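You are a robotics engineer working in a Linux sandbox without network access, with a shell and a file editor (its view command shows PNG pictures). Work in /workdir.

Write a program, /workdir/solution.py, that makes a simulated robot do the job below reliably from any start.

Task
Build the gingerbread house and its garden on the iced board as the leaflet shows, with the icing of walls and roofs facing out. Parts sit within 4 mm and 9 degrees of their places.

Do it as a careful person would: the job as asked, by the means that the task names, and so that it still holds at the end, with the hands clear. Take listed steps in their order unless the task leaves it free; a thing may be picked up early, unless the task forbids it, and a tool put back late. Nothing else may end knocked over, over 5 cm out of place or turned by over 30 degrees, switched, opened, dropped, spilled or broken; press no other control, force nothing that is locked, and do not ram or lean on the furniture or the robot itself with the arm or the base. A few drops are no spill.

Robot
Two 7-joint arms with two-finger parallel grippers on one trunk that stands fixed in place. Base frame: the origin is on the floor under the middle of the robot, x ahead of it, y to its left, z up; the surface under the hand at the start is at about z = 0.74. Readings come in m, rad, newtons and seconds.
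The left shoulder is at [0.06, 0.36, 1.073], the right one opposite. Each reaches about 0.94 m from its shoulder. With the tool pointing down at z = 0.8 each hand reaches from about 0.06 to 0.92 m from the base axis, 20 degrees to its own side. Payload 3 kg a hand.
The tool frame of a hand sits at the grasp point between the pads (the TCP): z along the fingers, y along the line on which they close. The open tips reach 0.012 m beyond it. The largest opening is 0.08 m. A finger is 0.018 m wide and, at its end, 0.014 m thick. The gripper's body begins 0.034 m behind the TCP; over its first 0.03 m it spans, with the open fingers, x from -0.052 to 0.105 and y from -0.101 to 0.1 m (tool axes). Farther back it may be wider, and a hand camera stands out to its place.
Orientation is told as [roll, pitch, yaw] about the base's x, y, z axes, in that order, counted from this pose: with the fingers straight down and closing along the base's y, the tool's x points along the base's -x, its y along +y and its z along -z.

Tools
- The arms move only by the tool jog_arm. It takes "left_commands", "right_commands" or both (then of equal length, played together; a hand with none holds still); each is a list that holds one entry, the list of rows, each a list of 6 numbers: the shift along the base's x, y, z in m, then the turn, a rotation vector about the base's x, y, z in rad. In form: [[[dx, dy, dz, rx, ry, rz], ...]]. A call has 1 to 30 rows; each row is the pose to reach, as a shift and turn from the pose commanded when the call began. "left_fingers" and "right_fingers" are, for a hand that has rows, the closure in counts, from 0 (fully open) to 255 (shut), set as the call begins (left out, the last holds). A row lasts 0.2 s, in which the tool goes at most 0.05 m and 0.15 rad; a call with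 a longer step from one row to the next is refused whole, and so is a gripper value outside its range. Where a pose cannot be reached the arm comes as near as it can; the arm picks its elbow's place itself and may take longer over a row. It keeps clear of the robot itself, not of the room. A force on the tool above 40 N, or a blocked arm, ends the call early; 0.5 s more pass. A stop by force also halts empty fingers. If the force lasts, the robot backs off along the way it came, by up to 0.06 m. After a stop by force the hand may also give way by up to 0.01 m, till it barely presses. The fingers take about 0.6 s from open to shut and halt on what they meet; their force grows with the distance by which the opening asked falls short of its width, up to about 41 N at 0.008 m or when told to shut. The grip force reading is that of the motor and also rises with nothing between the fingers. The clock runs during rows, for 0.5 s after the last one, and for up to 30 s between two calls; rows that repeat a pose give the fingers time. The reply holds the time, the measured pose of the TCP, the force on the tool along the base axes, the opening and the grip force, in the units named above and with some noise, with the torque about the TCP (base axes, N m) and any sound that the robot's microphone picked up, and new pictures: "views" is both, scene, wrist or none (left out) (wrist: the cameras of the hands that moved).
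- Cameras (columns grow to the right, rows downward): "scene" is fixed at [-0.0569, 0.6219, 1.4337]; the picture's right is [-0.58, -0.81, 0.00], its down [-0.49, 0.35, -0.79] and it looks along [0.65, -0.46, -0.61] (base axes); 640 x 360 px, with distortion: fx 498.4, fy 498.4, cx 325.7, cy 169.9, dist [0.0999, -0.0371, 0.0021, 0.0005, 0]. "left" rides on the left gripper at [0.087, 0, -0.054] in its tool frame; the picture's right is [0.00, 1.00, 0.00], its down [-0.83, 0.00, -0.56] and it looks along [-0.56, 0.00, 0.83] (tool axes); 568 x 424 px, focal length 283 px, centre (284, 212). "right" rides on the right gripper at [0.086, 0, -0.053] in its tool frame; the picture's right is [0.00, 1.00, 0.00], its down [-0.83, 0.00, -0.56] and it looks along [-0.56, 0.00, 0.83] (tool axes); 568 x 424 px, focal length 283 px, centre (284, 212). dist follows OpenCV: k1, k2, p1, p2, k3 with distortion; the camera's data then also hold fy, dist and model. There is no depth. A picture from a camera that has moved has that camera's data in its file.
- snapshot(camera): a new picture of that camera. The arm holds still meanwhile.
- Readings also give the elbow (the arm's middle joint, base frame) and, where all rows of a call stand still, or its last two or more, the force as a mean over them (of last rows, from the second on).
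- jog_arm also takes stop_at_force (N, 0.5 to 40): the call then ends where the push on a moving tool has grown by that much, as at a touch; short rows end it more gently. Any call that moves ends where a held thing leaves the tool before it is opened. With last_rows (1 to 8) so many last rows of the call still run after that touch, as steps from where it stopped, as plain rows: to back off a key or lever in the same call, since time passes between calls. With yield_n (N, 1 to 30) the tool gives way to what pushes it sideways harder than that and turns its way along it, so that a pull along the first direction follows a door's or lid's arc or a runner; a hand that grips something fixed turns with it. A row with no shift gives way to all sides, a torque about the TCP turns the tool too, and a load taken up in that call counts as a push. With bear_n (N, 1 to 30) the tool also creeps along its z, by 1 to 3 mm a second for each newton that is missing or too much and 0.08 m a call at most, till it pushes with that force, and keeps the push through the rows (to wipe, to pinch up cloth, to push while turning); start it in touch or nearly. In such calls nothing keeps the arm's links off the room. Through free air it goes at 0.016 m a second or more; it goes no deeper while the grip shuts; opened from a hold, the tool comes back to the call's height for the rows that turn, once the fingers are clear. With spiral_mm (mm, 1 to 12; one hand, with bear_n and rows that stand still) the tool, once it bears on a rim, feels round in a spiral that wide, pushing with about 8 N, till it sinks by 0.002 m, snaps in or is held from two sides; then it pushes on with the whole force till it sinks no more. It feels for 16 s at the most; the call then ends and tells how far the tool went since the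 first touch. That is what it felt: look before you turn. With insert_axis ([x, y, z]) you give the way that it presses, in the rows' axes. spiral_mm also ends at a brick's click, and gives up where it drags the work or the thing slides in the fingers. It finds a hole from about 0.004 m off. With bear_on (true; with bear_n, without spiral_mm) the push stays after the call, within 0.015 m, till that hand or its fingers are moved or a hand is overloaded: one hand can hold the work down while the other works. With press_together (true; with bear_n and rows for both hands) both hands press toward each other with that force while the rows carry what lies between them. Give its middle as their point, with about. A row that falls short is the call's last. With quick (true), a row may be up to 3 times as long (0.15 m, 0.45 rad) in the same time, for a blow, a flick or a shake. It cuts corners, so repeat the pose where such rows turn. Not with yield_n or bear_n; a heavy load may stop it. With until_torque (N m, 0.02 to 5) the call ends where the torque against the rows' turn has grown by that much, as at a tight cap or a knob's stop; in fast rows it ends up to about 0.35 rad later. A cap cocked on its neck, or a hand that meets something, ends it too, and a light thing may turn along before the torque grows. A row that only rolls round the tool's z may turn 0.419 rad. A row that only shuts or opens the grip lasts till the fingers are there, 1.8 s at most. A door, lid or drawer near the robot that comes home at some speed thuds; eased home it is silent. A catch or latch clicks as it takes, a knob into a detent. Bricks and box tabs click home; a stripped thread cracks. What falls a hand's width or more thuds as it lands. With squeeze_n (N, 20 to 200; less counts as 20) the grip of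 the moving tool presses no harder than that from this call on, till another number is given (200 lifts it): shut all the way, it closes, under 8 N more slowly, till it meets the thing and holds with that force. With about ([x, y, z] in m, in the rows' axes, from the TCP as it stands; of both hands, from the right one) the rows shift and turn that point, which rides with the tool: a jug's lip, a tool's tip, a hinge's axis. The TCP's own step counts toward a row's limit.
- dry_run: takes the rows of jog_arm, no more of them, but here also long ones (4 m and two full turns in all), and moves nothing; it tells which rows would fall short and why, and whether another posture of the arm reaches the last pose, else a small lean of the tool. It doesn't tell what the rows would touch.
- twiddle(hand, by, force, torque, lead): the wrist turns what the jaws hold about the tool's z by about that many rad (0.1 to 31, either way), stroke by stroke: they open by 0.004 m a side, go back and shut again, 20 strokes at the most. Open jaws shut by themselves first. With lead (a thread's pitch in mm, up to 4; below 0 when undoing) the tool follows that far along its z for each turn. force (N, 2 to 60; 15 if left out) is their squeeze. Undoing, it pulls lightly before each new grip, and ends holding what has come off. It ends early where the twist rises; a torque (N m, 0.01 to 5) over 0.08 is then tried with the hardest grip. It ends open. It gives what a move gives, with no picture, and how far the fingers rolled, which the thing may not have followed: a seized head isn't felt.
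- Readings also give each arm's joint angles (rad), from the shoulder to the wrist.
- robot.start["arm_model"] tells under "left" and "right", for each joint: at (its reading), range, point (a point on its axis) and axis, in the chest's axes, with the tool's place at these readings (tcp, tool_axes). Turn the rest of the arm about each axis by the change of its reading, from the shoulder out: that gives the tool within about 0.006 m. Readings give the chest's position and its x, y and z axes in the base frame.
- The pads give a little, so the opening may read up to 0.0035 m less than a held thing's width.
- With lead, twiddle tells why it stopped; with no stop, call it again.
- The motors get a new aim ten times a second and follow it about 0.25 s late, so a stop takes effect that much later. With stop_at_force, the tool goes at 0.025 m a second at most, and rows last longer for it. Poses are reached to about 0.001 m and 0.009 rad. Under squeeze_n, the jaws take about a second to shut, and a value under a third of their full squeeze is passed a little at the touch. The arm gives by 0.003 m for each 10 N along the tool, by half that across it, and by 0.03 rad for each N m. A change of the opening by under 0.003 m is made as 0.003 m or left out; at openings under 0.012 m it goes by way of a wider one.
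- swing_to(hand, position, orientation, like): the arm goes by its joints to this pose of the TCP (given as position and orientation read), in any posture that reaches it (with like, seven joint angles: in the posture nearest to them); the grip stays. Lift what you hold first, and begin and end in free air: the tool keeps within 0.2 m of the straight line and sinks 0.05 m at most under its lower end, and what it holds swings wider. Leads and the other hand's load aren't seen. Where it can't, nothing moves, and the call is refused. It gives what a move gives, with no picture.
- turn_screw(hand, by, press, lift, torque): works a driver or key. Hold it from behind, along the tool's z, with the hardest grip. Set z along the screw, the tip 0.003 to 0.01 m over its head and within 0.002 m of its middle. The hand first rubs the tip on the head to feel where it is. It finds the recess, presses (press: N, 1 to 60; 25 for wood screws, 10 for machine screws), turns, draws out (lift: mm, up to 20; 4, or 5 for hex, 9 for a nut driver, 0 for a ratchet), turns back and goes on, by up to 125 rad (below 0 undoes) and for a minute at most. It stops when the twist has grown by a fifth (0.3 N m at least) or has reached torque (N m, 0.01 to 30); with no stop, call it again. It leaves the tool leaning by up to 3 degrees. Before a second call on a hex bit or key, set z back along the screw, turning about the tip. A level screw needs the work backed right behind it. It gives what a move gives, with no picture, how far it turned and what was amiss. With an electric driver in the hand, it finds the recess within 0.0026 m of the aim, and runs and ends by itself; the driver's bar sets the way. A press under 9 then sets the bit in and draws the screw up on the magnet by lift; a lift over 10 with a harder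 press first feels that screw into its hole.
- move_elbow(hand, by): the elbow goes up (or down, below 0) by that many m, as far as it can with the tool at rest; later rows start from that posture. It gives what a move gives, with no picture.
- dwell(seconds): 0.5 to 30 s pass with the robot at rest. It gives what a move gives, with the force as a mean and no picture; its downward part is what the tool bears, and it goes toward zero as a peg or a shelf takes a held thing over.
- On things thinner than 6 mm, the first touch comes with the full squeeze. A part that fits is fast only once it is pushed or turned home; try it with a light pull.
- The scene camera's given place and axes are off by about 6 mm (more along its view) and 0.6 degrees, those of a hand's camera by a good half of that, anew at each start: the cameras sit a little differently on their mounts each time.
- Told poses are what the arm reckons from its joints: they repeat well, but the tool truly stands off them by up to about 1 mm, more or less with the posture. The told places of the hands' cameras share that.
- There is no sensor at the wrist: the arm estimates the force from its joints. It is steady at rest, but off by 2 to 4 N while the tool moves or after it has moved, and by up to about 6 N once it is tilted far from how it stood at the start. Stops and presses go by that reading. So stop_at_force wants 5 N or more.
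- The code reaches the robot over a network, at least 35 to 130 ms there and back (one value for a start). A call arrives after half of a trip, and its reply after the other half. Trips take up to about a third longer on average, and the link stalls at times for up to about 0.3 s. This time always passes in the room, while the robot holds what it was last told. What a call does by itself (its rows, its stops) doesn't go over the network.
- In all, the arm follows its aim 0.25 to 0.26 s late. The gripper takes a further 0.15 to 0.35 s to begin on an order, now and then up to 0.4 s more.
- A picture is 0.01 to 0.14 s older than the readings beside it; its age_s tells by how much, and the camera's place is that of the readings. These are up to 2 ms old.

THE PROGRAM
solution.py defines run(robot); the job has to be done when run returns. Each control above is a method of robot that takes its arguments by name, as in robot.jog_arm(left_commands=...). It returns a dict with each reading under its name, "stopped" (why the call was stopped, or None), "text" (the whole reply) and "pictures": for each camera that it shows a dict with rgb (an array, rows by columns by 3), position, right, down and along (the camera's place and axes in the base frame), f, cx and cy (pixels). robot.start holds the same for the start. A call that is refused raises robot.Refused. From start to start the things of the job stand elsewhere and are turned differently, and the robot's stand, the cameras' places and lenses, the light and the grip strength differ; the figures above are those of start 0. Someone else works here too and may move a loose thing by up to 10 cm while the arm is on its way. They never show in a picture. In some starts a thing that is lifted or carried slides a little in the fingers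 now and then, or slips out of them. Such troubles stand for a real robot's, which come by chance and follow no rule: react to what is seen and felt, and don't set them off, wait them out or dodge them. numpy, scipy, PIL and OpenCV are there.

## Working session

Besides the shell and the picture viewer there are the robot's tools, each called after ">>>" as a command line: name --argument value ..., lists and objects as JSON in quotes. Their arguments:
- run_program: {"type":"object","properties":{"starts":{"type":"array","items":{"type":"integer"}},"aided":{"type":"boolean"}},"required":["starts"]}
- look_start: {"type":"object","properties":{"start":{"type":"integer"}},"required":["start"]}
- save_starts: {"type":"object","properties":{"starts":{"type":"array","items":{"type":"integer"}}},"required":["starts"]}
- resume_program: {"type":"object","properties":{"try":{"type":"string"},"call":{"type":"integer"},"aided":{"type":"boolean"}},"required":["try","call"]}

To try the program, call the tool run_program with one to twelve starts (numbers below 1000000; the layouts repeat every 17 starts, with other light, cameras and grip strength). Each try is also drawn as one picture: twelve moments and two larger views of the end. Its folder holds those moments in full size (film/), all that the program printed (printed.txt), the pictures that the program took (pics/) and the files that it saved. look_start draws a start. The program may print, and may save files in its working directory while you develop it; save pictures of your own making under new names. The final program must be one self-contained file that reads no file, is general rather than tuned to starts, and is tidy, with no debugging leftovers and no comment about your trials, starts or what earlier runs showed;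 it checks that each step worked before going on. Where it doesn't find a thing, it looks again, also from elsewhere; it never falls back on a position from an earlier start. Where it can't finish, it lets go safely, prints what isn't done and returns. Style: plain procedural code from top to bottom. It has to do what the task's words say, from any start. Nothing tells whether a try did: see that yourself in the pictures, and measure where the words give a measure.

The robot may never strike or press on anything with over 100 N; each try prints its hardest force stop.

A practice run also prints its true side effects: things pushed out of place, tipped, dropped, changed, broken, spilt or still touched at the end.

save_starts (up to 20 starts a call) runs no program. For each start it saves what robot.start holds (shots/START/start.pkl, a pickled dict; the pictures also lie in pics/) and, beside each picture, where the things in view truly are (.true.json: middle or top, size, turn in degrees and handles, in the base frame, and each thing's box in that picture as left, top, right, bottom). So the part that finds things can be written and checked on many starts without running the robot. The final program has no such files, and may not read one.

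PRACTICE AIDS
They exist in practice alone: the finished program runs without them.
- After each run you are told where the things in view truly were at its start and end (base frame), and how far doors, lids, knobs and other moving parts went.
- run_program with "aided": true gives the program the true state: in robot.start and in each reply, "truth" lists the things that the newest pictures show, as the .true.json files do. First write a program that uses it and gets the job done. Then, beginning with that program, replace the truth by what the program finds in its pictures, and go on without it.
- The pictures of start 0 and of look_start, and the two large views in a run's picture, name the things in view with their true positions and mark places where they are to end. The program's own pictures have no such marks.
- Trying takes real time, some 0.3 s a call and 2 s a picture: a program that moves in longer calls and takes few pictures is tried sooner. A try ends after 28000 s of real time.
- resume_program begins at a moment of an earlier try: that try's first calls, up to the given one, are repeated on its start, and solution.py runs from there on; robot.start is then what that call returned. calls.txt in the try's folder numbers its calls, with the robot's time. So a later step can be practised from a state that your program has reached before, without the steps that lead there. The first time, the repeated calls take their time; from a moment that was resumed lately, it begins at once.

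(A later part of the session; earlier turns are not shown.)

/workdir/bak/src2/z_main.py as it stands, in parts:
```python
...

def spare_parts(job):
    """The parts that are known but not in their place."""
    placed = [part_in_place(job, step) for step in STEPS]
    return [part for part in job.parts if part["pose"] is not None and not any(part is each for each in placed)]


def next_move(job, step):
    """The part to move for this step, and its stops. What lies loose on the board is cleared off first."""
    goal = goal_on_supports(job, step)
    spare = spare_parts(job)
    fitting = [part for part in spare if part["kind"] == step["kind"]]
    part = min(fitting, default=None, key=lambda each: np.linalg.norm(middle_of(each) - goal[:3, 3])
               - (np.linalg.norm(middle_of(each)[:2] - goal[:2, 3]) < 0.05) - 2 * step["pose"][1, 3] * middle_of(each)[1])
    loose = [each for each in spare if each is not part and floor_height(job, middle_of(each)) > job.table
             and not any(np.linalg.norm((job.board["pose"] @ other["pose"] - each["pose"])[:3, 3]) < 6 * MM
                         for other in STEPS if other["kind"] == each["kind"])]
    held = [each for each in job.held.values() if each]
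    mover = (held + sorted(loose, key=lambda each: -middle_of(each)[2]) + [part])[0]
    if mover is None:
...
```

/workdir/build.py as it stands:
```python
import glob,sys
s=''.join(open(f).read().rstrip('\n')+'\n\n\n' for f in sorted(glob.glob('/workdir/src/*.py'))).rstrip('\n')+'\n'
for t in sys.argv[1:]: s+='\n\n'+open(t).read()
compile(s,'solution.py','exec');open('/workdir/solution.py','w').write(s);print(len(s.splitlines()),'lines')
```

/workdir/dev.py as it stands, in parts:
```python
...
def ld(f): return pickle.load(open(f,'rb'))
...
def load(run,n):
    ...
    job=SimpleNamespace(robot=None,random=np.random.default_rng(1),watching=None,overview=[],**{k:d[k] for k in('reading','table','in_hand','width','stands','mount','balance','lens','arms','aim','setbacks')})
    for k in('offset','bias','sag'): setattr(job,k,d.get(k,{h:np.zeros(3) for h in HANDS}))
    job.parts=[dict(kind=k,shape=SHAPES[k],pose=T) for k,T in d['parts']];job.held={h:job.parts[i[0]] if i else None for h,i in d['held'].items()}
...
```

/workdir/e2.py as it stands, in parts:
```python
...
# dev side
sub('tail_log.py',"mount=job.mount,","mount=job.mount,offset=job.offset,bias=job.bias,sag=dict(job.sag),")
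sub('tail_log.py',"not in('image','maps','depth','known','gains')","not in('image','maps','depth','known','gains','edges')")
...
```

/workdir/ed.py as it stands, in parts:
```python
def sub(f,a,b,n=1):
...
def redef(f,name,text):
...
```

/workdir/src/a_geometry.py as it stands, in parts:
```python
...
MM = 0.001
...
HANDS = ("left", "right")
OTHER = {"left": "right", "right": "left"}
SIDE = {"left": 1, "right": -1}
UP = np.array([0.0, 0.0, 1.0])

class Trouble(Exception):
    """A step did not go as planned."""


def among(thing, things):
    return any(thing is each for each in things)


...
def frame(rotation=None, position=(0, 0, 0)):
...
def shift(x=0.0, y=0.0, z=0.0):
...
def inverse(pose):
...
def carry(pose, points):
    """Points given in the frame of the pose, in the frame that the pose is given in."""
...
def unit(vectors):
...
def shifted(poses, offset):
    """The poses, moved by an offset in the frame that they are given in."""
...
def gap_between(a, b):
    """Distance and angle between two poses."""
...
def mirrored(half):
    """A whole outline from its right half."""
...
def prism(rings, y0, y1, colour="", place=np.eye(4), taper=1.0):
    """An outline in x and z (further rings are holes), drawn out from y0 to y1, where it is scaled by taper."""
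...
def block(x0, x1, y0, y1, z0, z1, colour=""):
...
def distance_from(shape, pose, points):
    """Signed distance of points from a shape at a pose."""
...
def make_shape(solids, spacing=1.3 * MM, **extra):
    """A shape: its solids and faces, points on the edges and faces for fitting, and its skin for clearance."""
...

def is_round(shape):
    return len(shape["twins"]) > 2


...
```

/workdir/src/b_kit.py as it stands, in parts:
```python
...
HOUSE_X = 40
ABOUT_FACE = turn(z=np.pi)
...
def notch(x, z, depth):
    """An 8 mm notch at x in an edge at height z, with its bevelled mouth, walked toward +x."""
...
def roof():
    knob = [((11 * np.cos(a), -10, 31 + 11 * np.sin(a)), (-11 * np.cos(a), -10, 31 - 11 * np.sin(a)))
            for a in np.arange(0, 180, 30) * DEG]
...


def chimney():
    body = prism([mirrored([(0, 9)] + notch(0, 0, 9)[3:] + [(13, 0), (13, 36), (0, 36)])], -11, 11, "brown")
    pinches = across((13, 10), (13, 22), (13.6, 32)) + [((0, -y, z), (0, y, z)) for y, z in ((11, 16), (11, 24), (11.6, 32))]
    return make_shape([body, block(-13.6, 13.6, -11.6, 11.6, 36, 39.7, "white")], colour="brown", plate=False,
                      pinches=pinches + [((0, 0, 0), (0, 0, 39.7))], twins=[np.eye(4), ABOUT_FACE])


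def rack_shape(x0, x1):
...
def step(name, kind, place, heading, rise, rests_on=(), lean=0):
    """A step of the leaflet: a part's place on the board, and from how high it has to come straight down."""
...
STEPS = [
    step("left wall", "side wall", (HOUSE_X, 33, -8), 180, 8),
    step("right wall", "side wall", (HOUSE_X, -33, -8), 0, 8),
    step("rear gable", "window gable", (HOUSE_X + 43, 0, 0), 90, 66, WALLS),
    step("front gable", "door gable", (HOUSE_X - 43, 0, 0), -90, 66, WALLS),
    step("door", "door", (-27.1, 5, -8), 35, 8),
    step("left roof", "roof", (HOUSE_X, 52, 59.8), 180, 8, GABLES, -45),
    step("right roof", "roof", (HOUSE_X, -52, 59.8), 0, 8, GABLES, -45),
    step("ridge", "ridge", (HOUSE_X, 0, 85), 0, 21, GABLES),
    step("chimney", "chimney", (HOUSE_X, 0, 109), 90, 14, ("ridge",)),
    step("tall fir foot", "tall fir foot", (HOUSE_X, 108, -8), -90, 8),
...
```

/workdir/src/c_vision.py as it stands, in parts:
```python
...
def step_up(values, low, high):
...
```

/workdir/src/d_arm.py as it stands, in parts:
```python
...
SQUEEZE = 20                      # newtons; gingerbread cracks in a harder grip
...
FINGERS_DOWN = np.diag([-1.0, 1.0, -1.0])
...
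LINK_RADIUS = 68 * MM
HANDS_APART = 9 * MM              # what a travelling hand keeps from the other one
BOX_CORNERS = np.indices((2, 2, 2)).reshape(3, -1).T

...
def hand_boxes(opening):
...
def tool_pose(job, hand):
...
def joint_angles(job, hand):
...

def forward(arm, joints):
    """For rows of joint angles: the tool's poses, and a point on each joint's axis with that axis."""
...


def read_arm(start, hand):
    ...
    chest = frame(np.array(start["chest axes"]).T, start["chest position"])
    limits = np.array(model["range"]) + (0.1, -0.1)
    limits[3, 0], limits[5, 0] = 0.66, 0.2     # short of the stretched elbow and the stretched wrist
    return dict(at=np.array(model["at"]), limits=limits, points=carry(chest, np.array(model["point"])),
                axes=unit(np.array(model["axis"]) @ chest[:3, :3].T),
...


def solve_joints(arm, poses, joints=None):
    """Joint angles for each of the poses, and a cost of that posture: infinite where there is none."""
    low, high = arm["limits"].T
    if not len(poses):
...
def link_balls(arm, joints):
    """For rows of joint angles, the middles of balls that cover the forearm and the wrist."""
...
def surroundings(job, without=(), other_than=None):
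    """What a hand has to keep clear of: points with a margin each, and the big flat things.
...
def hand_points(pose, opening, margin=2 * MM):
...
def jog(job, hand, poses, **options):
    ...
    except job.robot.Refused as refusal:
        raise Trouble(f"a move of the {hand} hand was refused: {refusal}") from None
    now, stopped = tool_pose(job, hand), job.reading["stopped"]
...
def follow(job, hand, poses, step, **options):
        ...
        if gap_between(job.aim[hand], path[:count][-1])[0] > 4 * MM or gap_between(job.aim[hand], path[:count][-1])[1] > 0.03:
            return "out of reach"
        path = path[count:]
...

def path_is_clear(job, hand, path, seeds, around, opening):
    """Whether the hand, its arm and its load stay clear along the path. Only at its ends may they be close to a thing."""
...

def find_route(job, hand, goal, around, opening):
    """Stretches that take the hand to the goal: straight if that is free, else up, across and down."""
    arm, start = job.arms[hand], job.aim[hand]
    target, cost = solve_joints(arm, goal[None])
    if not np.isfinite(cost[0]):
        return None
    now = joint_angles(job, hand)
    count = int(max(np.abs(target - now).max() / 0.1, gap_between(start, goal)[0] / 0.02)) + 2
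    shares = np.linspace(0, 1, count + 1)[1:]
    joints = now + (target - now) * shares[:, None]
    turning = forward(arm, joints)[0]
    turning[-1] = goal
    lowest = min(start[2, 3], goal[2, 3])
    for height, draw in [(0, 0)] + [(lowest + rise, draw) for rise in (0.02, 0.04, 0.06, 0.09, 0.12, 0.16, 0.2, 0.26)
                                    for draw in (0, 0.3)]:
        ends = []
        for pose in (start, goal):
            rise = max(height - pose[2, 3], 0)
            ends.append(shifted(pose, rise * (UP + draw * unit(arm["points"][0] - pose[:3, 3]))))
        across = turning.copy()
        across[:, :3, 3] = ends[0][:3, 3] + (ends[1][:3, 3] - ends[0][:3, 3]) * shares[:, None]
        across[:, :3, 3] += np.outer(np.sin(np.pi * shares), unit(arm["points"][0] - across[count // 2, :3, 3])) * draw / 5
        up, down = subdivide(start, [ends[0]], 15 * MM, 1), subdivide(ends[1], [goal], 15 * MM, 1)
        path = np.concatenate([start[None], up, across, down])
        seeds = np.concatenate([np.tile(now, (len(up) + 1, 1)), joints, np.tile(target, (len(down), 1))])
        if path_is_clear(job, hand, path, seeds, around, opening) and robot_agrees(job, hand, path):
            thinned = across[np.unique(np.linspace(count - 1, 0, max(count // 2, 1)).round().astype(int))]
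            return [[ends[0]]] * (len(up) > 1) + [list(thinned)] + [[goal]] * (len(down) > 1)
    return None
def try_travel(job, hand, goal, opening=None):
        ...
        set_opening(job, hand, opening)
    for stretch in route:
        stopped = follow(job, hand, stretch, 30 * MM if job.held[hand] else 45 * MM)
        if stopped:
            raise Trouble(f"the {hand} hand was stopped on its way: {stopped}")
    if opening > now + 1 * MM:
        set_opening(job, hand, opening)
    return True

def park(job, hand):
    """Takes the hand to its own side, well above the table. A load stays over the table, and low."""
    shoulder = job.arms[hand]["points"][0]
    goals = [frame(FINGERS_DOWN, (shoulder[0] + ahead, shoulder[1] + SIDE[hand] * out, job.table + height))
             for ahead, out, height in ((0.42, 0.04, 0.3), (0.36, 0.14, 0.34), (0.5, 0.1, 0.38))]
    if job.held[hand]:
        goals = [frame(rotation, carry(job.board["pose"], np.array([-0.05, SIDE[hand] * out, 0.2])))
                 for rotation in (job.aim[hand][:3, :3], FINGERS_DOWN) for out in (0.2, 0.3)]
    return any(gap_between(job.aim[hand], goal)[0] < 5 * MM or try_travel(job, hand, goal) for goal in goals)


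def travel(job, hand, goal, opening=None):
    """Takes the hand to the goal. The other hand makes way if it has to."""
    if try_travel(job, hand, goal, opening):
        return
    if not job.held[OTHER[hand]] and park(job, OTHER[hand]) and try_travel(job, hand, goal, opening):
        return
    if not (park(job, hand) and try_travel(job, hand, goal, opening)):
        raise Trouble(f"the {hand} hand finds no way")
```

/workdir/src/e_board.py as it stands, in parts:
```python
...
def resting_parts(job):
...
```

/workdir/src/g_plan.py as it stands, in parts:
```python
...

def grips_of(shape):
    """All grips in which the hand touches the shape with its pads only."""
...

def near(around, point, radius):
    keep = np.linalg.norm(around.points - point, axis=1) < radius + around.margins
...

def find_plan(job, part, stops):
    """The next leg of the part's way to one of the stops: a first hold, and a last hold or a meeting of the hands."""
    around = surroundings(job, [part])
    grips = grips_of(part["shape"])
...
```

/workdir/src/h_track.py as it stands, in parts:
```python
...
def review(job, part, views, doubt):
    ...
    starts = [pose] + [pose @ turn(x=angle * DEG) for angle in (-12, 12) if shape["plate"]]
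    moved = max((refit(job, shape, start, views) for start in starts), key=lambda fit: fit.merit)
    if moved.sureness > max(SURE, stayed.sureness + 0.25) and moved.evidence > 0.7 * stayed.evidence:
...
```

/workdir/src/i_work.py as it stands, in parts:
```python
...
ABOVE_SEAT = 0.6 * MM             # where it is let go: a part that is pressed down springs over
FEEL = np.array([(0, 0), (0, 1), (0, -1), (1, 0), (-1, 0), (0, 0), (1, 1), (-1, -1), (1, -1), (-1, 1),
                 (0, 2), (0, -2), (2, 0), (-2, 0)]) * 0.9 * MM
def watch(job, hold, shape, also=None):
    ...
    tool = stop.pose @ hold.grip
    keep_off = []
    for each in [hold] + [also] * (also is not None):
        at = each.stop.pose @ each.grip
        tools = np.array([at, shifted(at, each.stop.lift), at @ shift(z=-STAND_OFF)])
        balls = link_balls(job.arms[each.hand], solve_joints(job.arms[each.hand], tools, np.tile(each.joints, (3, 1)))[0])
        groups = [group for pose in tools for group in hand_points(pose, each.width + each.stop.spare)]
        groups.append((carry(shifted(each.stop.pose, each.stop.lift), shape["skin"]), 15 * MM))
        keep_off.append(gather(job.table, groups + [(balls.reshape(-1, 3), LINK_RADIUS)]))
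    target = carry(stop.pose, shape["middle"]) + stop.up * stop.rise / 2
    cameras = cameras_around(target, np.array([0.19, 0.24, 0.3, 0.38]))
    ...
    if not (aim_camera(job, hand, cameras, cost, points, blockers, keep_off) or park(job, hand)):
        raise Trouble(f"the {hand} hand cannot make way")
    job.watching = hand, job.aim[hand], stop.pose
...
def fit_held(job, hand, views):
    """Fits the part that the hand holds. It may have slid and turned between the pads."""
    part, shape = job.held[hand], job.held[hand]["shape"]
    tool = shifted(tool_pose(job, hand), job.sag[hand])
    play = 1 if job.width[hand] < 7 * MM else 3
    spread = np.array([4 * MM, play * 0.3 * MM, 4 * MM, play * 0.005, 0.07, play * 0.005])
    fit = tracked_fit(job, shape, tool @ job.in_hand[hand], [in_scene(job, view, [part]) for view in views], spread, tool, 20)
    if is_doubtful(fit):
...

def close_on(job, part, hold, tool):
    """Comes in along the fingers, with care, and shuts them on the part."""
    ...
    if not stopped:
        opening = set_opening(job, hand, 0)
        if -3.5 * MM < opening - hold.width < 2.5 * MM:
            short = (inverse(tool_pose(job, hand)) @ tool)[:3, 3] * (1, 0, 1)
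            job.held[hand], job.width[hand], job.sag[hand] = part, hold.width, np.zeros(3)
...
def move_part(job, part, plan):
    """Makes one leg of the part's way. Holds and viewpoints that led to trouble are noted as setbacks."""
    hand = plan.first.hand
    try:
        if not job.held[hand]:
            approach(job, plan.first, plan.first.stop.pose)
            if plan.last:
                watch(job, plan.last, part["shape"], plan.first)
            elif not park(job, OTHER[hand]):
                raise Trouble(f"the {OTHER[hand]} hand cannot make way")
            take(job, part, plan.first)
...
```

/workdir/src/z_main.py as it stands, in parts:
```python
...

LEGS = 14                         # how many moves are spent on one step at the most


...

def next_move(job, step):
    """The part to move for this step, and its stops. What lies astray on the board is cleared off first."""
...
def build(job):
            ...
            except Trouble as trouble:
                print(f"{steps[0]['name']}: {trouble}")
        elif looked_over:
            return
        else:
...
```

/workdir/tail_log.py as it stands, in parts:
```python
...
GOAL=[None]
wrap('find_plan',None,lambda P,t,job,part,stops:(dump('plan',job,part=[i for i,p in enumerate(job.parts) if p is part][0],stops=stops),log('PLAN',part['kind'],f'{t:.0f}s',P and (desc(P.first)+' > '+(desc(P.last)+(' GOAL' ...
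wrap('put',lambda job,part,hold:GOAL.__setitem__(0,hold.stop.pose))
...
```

```bash
cd /workdir && export OMP_NUM_THREADS=1 OPENBLAS_NUM_THREADS=1 && mkdir -p bak/src3 && cp src/*.py bak/src3/ && cat > e3.py <<'E'
from ed import *
# ---- geometry / kit
sub('a','''def is_round(shape):''','''def squashed(shape, grip, share):
    """The shape as it looks when the fingers in this grip squeeze it to that share of its width."""
    solids = []
    for solid in shape["solids"]:
        local = inverse(solid["place"]) @ grip
        line, centre = local[:3, 1], local[:3, 3]
        rings = [ring - (1 - share) * np.outer((ring - centre[::2]) @ line[::2], line[::2]) for ring in solid["rings"]]
        ends = [y - (1 - share) * (y - centre[1]) * line[1] ** 2 for y in (solid["low"][1], solid["high"][1])]
        solids.append(prism([ring / MM for ring in rings], *np.array(ends) / MM, solid["colour"], solid["place"],
                            solid["taper"]))
    return shape | make_shape(solids)


def is_round(shape):''')
sub('a','''class Trouble(Exception):
    """A step did not go as planned."""
''','''class Trouble(Exception):
    """A step did not go as planned."""


class Blocked(Trouble):
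    """A move was not made, or not finished, and nothing was touched."""
''')
redef('b','chimney','''def chimney():
    """The chimney is soft: a full squeeze would dent it."""
    body = prism([mirrored([(0, 9)] + notch(0, 0, 9)[3:] + [(13, 0), (13, 36), (0, 36)])], -11, 11, "brown")
    pinches = across((13, 10), (13, 19), (13.7, 33))
    pinches += [((0, -y, z), (0, y, z)) for y, z in ((11, 19), (11.7, 33))] + [((0, 0, 0), (0, 0, 39.7))]
    return make_shape([body, block(-13.7, 13.7, -11.7, 11.7, 36, 39.7, "white")], colour="brown", plate=False,
                      pinches=pinches, twins=[np.eye(4), ABOUT_FACE], soft=True)''')
sub('b','(HOUSE_X, 52, 59.8)','(HOUSE_X, 52, 59.3)');sub('b','(HOUSE_X, -52, 59.8)','(HOUSE_X, -52, 59.3)')
sub('b','(HOUSE_X, 0, 85), 0, 21','(HOUSE_X, 0, 84.2), 0, 22');sub('b','(HOUSE_X, 0, 109), 90, 14','(HOUSE_X, 0, 108.3), 90, 15')
sub('b','(11 * np.cos(a), -10, 31 + 11 * np.sin(a)), (-11 * np.cos(a), -10,','(11 * np.cos(a), -11, 31 + 11 * np.sin(a)), (-11 * np.cos(a), -11,')
# ---- arm
sub('d','''    limits = np.array(model["range"]) + (0.1, -0.1)
''','''    ranges = np.array(model["range"])
    limits = ranges + (0.1, -0.1)
''')
sub('d','''limits=limits, points=carry(chest, np.array(model["point"])),''','''limits=limits, ranges=ranges, points=carry(chest, np.array(model["point"])),''')
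sub('d','''def solve_joints(arm, poses, joints=None):
    """Joint angles for each of the poses, and a cost of that posture: infinite where there is none."""
    low, high = arm["limits"].T''','''def solve_joints(arm, poses, joints=None, bounds="limits"):
    """Joint angles for each of the poses, and a cost of that posture: infinite where there is none."""
    low, high = arm[bounds].T''')
sub('d','''def forward(arm, joints):''','''def plain_posture(joints):
    """The same posture of the arm, with the shoulder turned back if it has swung over."""
    if abs(joints[2]) < np.pi / 2:
        return joints
    return np.r_[joints[0] - np.pi * np.sign(joints[0]), -joints[1], joints[2] - np.pi * np.sign(joints[2]), joints[3:]]


def forward(arm, joints):''')
sub('d','''        raise Trouble(f"a move of the {hand} hand was refused: {refusal}") from None''','''        raise Blocked(f"a move of the {hand} hand was refused: {refusal}") from None''')
redef('d','path_is_clear','''def path_is_clear(job, hand, path, seeds, around, opening, room):
    """Whether the hand, its arm and its load keep that much room along the path. They may have less at its ends."""
    joints, cost = solve_joints(job.arms[hand], path, seeds, "ranges")
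    if not np.isfinite(cost[2:]).all():
        return False
    balls, boxes, part = link_balls(job.arms[hand], joints), hand_boxes(opening), job.held[hand]
    tests = [lambda k: boxes_clearance(around, path[k], boxes), lambda k: links_clearance(around, balls[k])]
    if part:
        tests.append(lambda k: boxes_clearance(around, path[k] @ job.in_hand[hand], part["shape"]["box"][None]))
    along = np.r_[0, np.cumsum(np.linalg.norm(np.diff(path[:, :3, 3], axis=0), axis=1))]
    growth = 300 * room ** 2
    for test in tests:
        needed = np.minimum(test(0) + growth * along, test(-1) + growth * (along[-1] - along))
        needed = np.minimum(needed - 1 * MM, room)
        if test(-1) < -1 * MM or any(test(k) < needed[k] for k in np.argsort(np.abs(along - along[-1] / 2))):
            return False
    return True''')
redef('d','find_route','''def find_route(job, hand, goal, around, opening):
    """Stretches that take the hand to the goal: straight if that is free, else back, up, across and down."""
    arm, start = job.arms[hand], job.aim[hand]
    target, cost = solve_joints(arm, goal[None])
    if not np.isfinite(cost[0]):
        return None
    now = plain_posture(joint_angles(job, hand))
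    count = int(max(np.abs(target - now).max() / 0.1, gap_between(start, goal)[0] / 0.02)) + 2
    shares = np.linspace(0, 1, count + 1)[1:]
    joints = now + (target - now) * shares[:, None]
    across = forward(arm, joints)[0]
    across[-1] = goal
    lowest, asked = min(start[2, 3], goal[2, 3]), 0
    for room, back, rise, draw in ROUTES:
        backs = [pose @ shift(z=-back) for pose in (start, goal)]
        ends = [shifted(pose, max(lowest + rise - pose[2, 3], 0) * (UP + draw * unit(arm["points"][0] - pose[:3, 3])))
                for pose in backs]
        across[:, :3, 3] = ends[0][:3, 3] + (ends[1][:3, 3] - ends[0][:3, 3]) * shares[:, None]
        across[:, :3, 3] += np.outer(np.sin(np.pi * shares), unit(arm["points"][0] - across[count // 2, :3, 3])) * draw / 5
        stretches = [subdivide(start, [backs[0], ends[0]], 15 * MM, 1), across, subdivide(ends[1], [backs[1], goal], 15 * MM, 1)]
        path = np.concatenate([start[None], *stretches])
        seeds = np.concatenate([np.tile(now, (len(stretches[0]) + 1, 1)), joints, np.tile(target, (len(stretches[2]), 1))])
        if asked < 8 and path_is_clear(job, hand, path, seeds, around, opening, room):
            asked += 1
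            if robot_agrees(job, hand, path):
                thinned = across[np.unique(np.linspace(count - 1, 0, max(count // 2, 1)).round().astype(int))]
                return [backs[:1], ends[:1], list(thinned), backs[1:], [goal]]
    return None''')
sub('d','''    for stretch in route:
        stopped = follow(job, hand, stretch, 30 * MM if job.held[hand] else 45 * MM)
        if stopped:
            raise Trouble(f"the {hand} hand was stopped on its way: {stopped}")
''','''    for stretch in route:
        if gap_between(job.aim[hand], stretch[-1])[0] > 1.5 * MM or gap_between(job.aim[hand], stretch[-1])[1] > 0.015:
            stopped = follow(job, hand, stretch, 30 * MM if job.held[hand] else 45 * MM)
            if stopped:
                raise (Blocked if stopped == OUT_OF_REACH else Trouble)(f"the {hand} hand was stopped on its way: {stopped}")
''')
sub('d','''            return "out of reach"''','''            return OUT_OF_REACH''')
sub('d','''BOX_CORNERS = np''','''OUT_OF_REACH = "out of reach"
ROUTES = [(room * MM, back, rise, draw) for room, back in ((18, 0), (18, 0.06), (8, 0), (8, 0.04))
          for rise in (0, 0.02, 0.04, 0.06, 0.09, 0.12, 0.16, 0.2, 0.26) for draw in (0, 0.3)]
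PARKS = [(0.55, 0.2, 0.3), (0.45, 0.3, 0.34), (0.42, 0.04, 0.3), (0.3, 0.4, 0.38)]
BOX_CORNERS = np''')
redef('d','park','''def park(job, hand):
    """Takes the hand to its own side, well above the table. A load stays over the table, and low."""
    shoulder = job.arms[hand]["points"][0]
    goals = [frame(FINGERS_DOWN, (shoulder[0] + ahead, shoulder[1] + SIDE[hand] * out, job.table + height))
             for ahead, out, height in PARKS]
    if job.held[hand]:
        goals = [frame(rotation, carry(job.board["pose"], np.array([-0.05, SIDE[hand] * out, 0.2])))
                 for rotation in (job.aim[hand][:3, :3], FINGERS_DOWN) for out in (0.2, 0.3)]
    parked = any(gap_between(job.aim[hand], goal)[0] < 5 * MM or try_travel(job, hand, goal) for goal in goals)
    if parked and not job.held[hand] and is_twisted(job, hand):
        untwist(job, hand)
    return parked


def is_twisted(job, hand):
    return np.abs(joint_angles(job, hand)[[0, 2, 4]]).max() > 2


def untwist(job, hand):
    """Brings the parked arm back to its usual posture."""
    usual = solve_joints(job.arms[hand], job.aim[hand][None])[0][0]
    try:
        job.reading = job.robot.swing_to(hand=hand, position=list(job.reading[hand + "_position"]),
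                                         orientation=list(job.reading[hand + "_orientation"]), like=usual.tolist())
    except job.robot.Refused:
        return
    job.aim[hand] = tool_pose(job, hand)''')
sub('d','''        raise Trouble(f"the {hand} hand finds no way")''','''        raise Blocked(f"the {hand} hand finds no way")''')
sub('i','raise Trouble(f"the {hand} hand cannot make way")','raise Blocked(f"the {hand} hand cannot make way")')
sub('i','raise Trouble(f"the {OTHER[hand]} hand cannot make way")','raise Blocked(f"the {OTHER[hand]} hand cannot make way")')
# ---- search
redef('f','refit','''def intrusion(job, shape, pose, without):
    """The share of the shape's skin that would lie inside the table or inside other things."""
    skin, middle = carry(pose, shape["skin"][::2]), carry(pose, shape["middle"])
    inside = skin[:, 2] < job.table - 2.5 * MM
    for thing in standing_things(job):
        reach = shape["radius"] + thing["shape"]["radius"]
        if not among(thing, without) and np.linalg.norm(middle_of(thing) - middle) < reach:
            inside |= distance_from(thing["shape"], thing["pose"], skin) < -2 * MM
    return inside.mean()


def refit(job, shape, pose, views, without=()):
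    """Fits a resting part from a rough pose. A fit counts for little where the part has no room, or is barely in sight."""
    fit = judged_fit(shape, pose, views, np.repeat([6 * MM, 0.12], 3), (7, 7, 5, 4, 3, 2, 2, 2))
    trust = (1 - 0.8 * step_up(intrusion(job, shape, fit.pose, without), 0.02, 0.1)) * step_up(fit.evidence, 10, 70)
    fit.sureness, fit.merit = fit.sureness * trust, fit.merit * trust
    return fit''')
sub('h','refit(job, shape, start, views) for','refit(job, shape, start, views, [part]) for')
# ---- plan
redef('g','grips_of','''def pad_width(shape, grip):
    """How wide the shape is between the pads."""
    local = carry(inverse(grip), shape["skin"])
    return np.ptp(local[(np.abs(local[:, ::2]) < (9 * MM, 10 * MM)).all(1), 1])


def grips_of(shape):
    """All grips in which the hand touches the shape with its pads only."""
    if "grips" not in shape:
        own = SimpleNamespace(points=shape["skin"], margins=np.zeros(len(shape["skin"])), table=-1, slabs=())
        options = list(pinch_grips(shape)) + (list(face_grips(shape)) if shape["plate"] else [])
        shape["grips"] = [SimpleNamespace(grip=grip, width=pad_width(shape, grip) if "soft" in shape else width, cost=cost)
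                          for grip, width, cost in options
                          if boxes_clearance(own, grip @ shift(z=1.2 * MM), hand_boxes(width + 2 * MM), MM) > 0.25 * MM
                          and boxes_clearance(own, grip @ shift(z=-12 * MM), hand_boxes(width + SPARE), 2 * MM) > MM]
    return shape["grips"]''')
sub('g','''def find_plan(job, part, stops):
    """The next leg of the part's way to one of the stops: a first hold, and a last hold or a meeting of the hands."""
    around = surroundings(job, [part])''','''def find_plan(job, part, stops, without=()):
    """The next leg of the part's way to one of the stops: a first hold, and a last hold or a meeting of the hands."""
    around = surroundings(job, [part, *without])''')
sub('g','''def near(around, point, radius):''','''def room_taken(job, hold, shape):
    """Points with margins that mark the room which a hold needs for its hand, its arm and its part."""
    arm, stop = job.arms[hold.hand], hold.stop
    tool = stop.pose @ hold.grip
    tools = np.array([tool, shifted(tool, stop.lift), tool @ shift(z=-STAND_OFF)])
    balls = link_balls(arm, solve_joints(arm, tools, np.tile(hold.joints, (3, 1)))[0])
    groups = [group for pose in tools for group in hand_points(pose, hold.width + stop.spare)]
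    return groups + [(carry(shifted(stop.pose, stop.lift), shape["skin"]), 15 * MM), (balls.reshape(-1, 3), LINK_RADIUS)]


def near(around, point, radius):''')
open('src/g_plan.py','a').write('''

def clearing_plan(job, part, stops, spare):
    """Where spare parts are in the part's way: one of them, and a plan that sets it aside. Else None twice."""
    places = np.array([middle_of(part)] + [stop.pose[:3, 3] for stop in stops[:1]])
    others = sorted(((np.linalg.norm(places - middle_of(other), axis=1).min(), k) for k, other in enumerate(spare)
                     if other is not part))
    others = [spare[k] for distance, k in others[:5] if distance < 0.25]
    for count in range(1, len(others) + 1):
        plan = find_plan(job, part, stops, others[:count])
        if plan is None:
            continue
        room = [group for hold in (plan.first, plan.last) if hasattr(hold, "stop")
                for group in room_taken(job, hold, part["shape"])]
        room = gather(-1, room)
        for other in sorted(others[:count], key=lambda each: boxes_clearance(room, each["pose"], each["shape"]["box"][None])):
            aside = [stop for stop in waiting_stops(job, other, surroundings(job, [other]))
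                     if boxes_clearance(room, stop.pose, other["shape"]["box"][None]) > 10 * MM
                     and gap_between(stop.pose, other["pose"])[0] > 0.03]
            plan = find_plan(job, other, aside)
            if plan:
                return other, plan
    return None, None
''')
# ---- work
sub('i','''    keep_off = []
    for each in [hold] + [also] * (also is not None):
        at = each.stop.pose @ each.grip
        tools = np.array([at, shifted(at, each.stop.lift), at @ shift(z=-STAND_OFF)])
        balls = link_balls(job.arms[each.hand], solve_joints(job.arms[each.hand], tools, np.tile(each.joints, (3, 1)))[0])
        groups = [group for pose in tools for group in hand_points(pose, each.width + each.stop.spare)]
        groups.append((carry(shifted(each.stop.pose, each.stop.lift), shape["skin"]), 15 * MM))
        keep_off.append(gather(job.table, groups + [(balls.reshape(-1, 3), LINK_RADIUS)]))
''','''    keep_off = [gather(job.table, room_taken(job, each, shape)) for each in (hold, also) if each]
''')
sub('i','''    part, shape = job.held[hand], job.held[hand]["shape"]
    tool = shifted''','''    part, shape = job.held[hand], job.held[hand]["shape"]
    if job.width[hand] > 7 * MM:
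        squeezed = min(job.reading[hand + "_grasp_force"], SQUEEZE) / STIFFNESS
        shape = squashed(shape, inverse(job.in_hand[hand]), 1 - squeezed / job.width[hand])
    tool = shifted''')
sub('i','''def close_on(job, part, hold, tool):''','''def grip_gently(job, hand, width):
    """Closes the fingers to a little under a soft part's width, or under what is left of it. Gives whether they hold it."""
    for under in (2 * MM, 4 * MM):
        if set_opening(job, hand, width - under) > width - under + 0.7 * MM and job.reading[hand + "_grasp_force"] > 2:
            return job.reading[hand + "_opening"] < width + 2.5 * MM
        set_opening(job, hand, width + 4 * MM)
    return False


def close_on(job, part, hold, tool):''')
sub('i','''        opening = set_opening(job, hand, 0)
        if -3.5 * MM < opening - hold.width < 2.5 * MM:
''','''        if (grip_gently(job, hand, hold.width) if "soft" in part["shape"]
                else -4.5 * MM < set_opening(job, hand, 0) - hold.width < 2.5 * MM):
''')
sub('i','''FEEL = np''','''STIFFNESS = 13.5 / MM             # newtons by which a part is squeezed thinner, unless it is held by its faces
FEEL = np''')
sub('i','''    hand = plan.first.hand
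    try:
        if not job.held[hand]:
''','''    hand = plan.first.hand
    try:
        if not job.held[hand]:
            for each in HANDS:
                if is_twisted(job, each):
                    park(job, each)
''')
# ---- main
redef('z','next_move','''def spare_parts(job):
    placed = [part_in_place(job, step) for step in STEPS]
    return [part for part in resting_parts(job) if not among(part, placed)]


def next_move(job, step):
    """The part to move for this step, and its stops. What lies astray on the board is cleared off first."""
    goal, spare = goal_on_supports(job, step), spare_parts(job)
    held = [part for part in job.held.values() if part]
    strays = sorted((part for part in spare if is_stray(job, part)), key=lambda part: -middle_of(part)[2])
    fitting = sorted((part for part in spare if part["kind"] == step["kind"]),
                     key=lambda part: np.linalg.norm(middle_of(part) - goal[:3, 3]))
    if not held + strays + fitting:
        raise Stuck(f"no {step['kind']} was found")
    part = (held + strays + fitting)[0]
    if part["kind"] == step["kind"] and all(stray is part for stray in strays):
        return part, goal_stops(part["shape"], goal, step["rise"])
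    return part, waiting_stops(job, part, surroundings(job, [part]))''')
redef('z','work_on','''def look_after(job, part, lost):
    """Looks over the place where the part was last, once the hands are empty."""
    place = np.r_[middle_of(part)[:2], floor_height(job, middle_of(part)) + 0.02]
    if lost:
        part["pose"] = None
    find_parts(job, [place])


def work_on(job, step):
    """One move toward the step. After trouble in which something may have moved, the place is looked over again."""
    if missing_parts(job) and not any(job.held.values()):
        find_parts(job, [job.board["pose"][:3, 3]])
    part, stops = next_move(job, step)
    mover, plan = part, find_plan(job, part, stops)
    if plan is None and any(job.held.values()):
        empty_hands(job)
        return look_after(job, part, True)
    if plan is None:
        mover, plan = clearing_plan(job, part, stops, spare_parts(job))
    if plan is None:
        look_after(job, part, False)
        raise Stuck(f"no way was found to move the {part['kind']}")
    try:
        move_part(job, mover, plan)
    except Trouble as trouble:
        print(f"{step['name']}: {trouble}")
        if not (isinstance(trouble, Blocked) or any(job.held.values())):
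            look_after(job, mover, isinstance(trouble, Dropped))''')
sub('z','''                print(f"{steps[0]['name']}: {trouble}")
''','''                print(f"{steps[0]['name']}: {trouble}")
                legs[steps[0]["name"]] += 4 * isinstance(trouble, Stuck)
''')
sub('z','''LEGS = 14                         # how many moves are spent on one step at the most
''','''LEGS = 16                         # how many moves are spent on one step at the most


class Stuck(Trouble):
    """No move toward a step was found."""
''')
sub('dev.py',"    for k in('offset'","    for h in HANDS: job.arms[h].setdefault('ranges',np.array(ld('/workdir/shots/0/start.pkl')['arm_model'][h]['range']))\n    for k in('offset'")
sub('tail_log.py','lambda P,t,job,part,stops:(dump','lambda P,t,job,part,stops,without=():log("  try without",[p["kind"] for p in without],bool(P)) if without else (dump')
E
python e3.py && python build.py && python lint.py | tail -8; cat > t31.py <<'E'
from dev import *
import sys
for a in sys.argv[1:]:
    run,n=a.split(':');job,vs,d=load(run,f'{int(n):04d}_plan');part=job.parts[d['part']];stops=d['stops']
    for it in range(4):
        t=time.time();P=find_plan(job,part,stops);mover=part
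        if P is None: mover,P=clearing_plan(job,part,stops,spare_parts(job))
        print(a,mover and mover['kind'],P and (desc(P.first),P.last and desc(P.last),P.last and P.last.stop.pose[:3,3]),round(time.time()-t))
        if P is None or mover is part or not P.last: break
        mover['pose']=P.last.stop.pose
E
python t31.py 014_start22:551 014_start36:413
```

```text
2344 lines
unused globals {'run'}
long [360, 890, 958, 1329, 1355, 1378, 1703, 1731, 1773, 1787, 1810, 1840, 1985, 2005]
014_start22:551 tall fir tip ('l w6 p[ 0  0 72] z[-0.  0. -1.] c0.0 g8.0 s0.0', 'l w6 p[ 0  0 72] z[ 0.  0. -1.] c0.0 g8.0 s0.0', array([0.68 , 0.258, 0.743])) 12
014_start22:551 chimney ('l w26 p[ 0  0 16] z[ 0. -0. -1.] c0.1 g5.5 s0.0', 'l w26 p[ 0  0 16] z[ 0.  0. -1.] c0.1 g8.0 s0.0', array([0.661, 0.001, 0.87 ])) 1
014_start36:413 None None 0
```

```bash
cd /workdir && ls && wc -l src/*.py
```

```text
bak
build.py
cfg.py
dev.py
e1.py
e2.py
e3.py
ed.py
found0.pkl
found14.pkl
found3.pkl
found7.pkl
found9.pkl
geo.py
lg.sh
lib0.py
lint.py
m1.py
m2.py
m3.py
m4.py
o1
o1.txt
o2
o2.txt
pics
runs
shots
solution.py
src
start0
t1.py
t10.py
t11.py
t12.py
t2.py
t20.py
t21.pkl
t21.py
t22.py
t23.py
t24.py
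t25.py
t26.py
t27.py
t28.py
t29.py
t3.py
t30.py
t31.py
t4.py
t5.py
t6.py
t7.py
t8.py
t9.py
t_cal.py
t_col.py
tail_log.py
tail_survey.py
tt.py
x_crush.py
   286 src/a_geometry.py
   159 src/b_kit.py
   208 src/c_vision.py
   367 src/d_arm.py
   199 src/e_board.py
   273 src/f_search.py
   315 src/g_plan.py
   139 src/h_track.py
   233 src/i_work.py
   149 src/z_main.py
  2328 total
```

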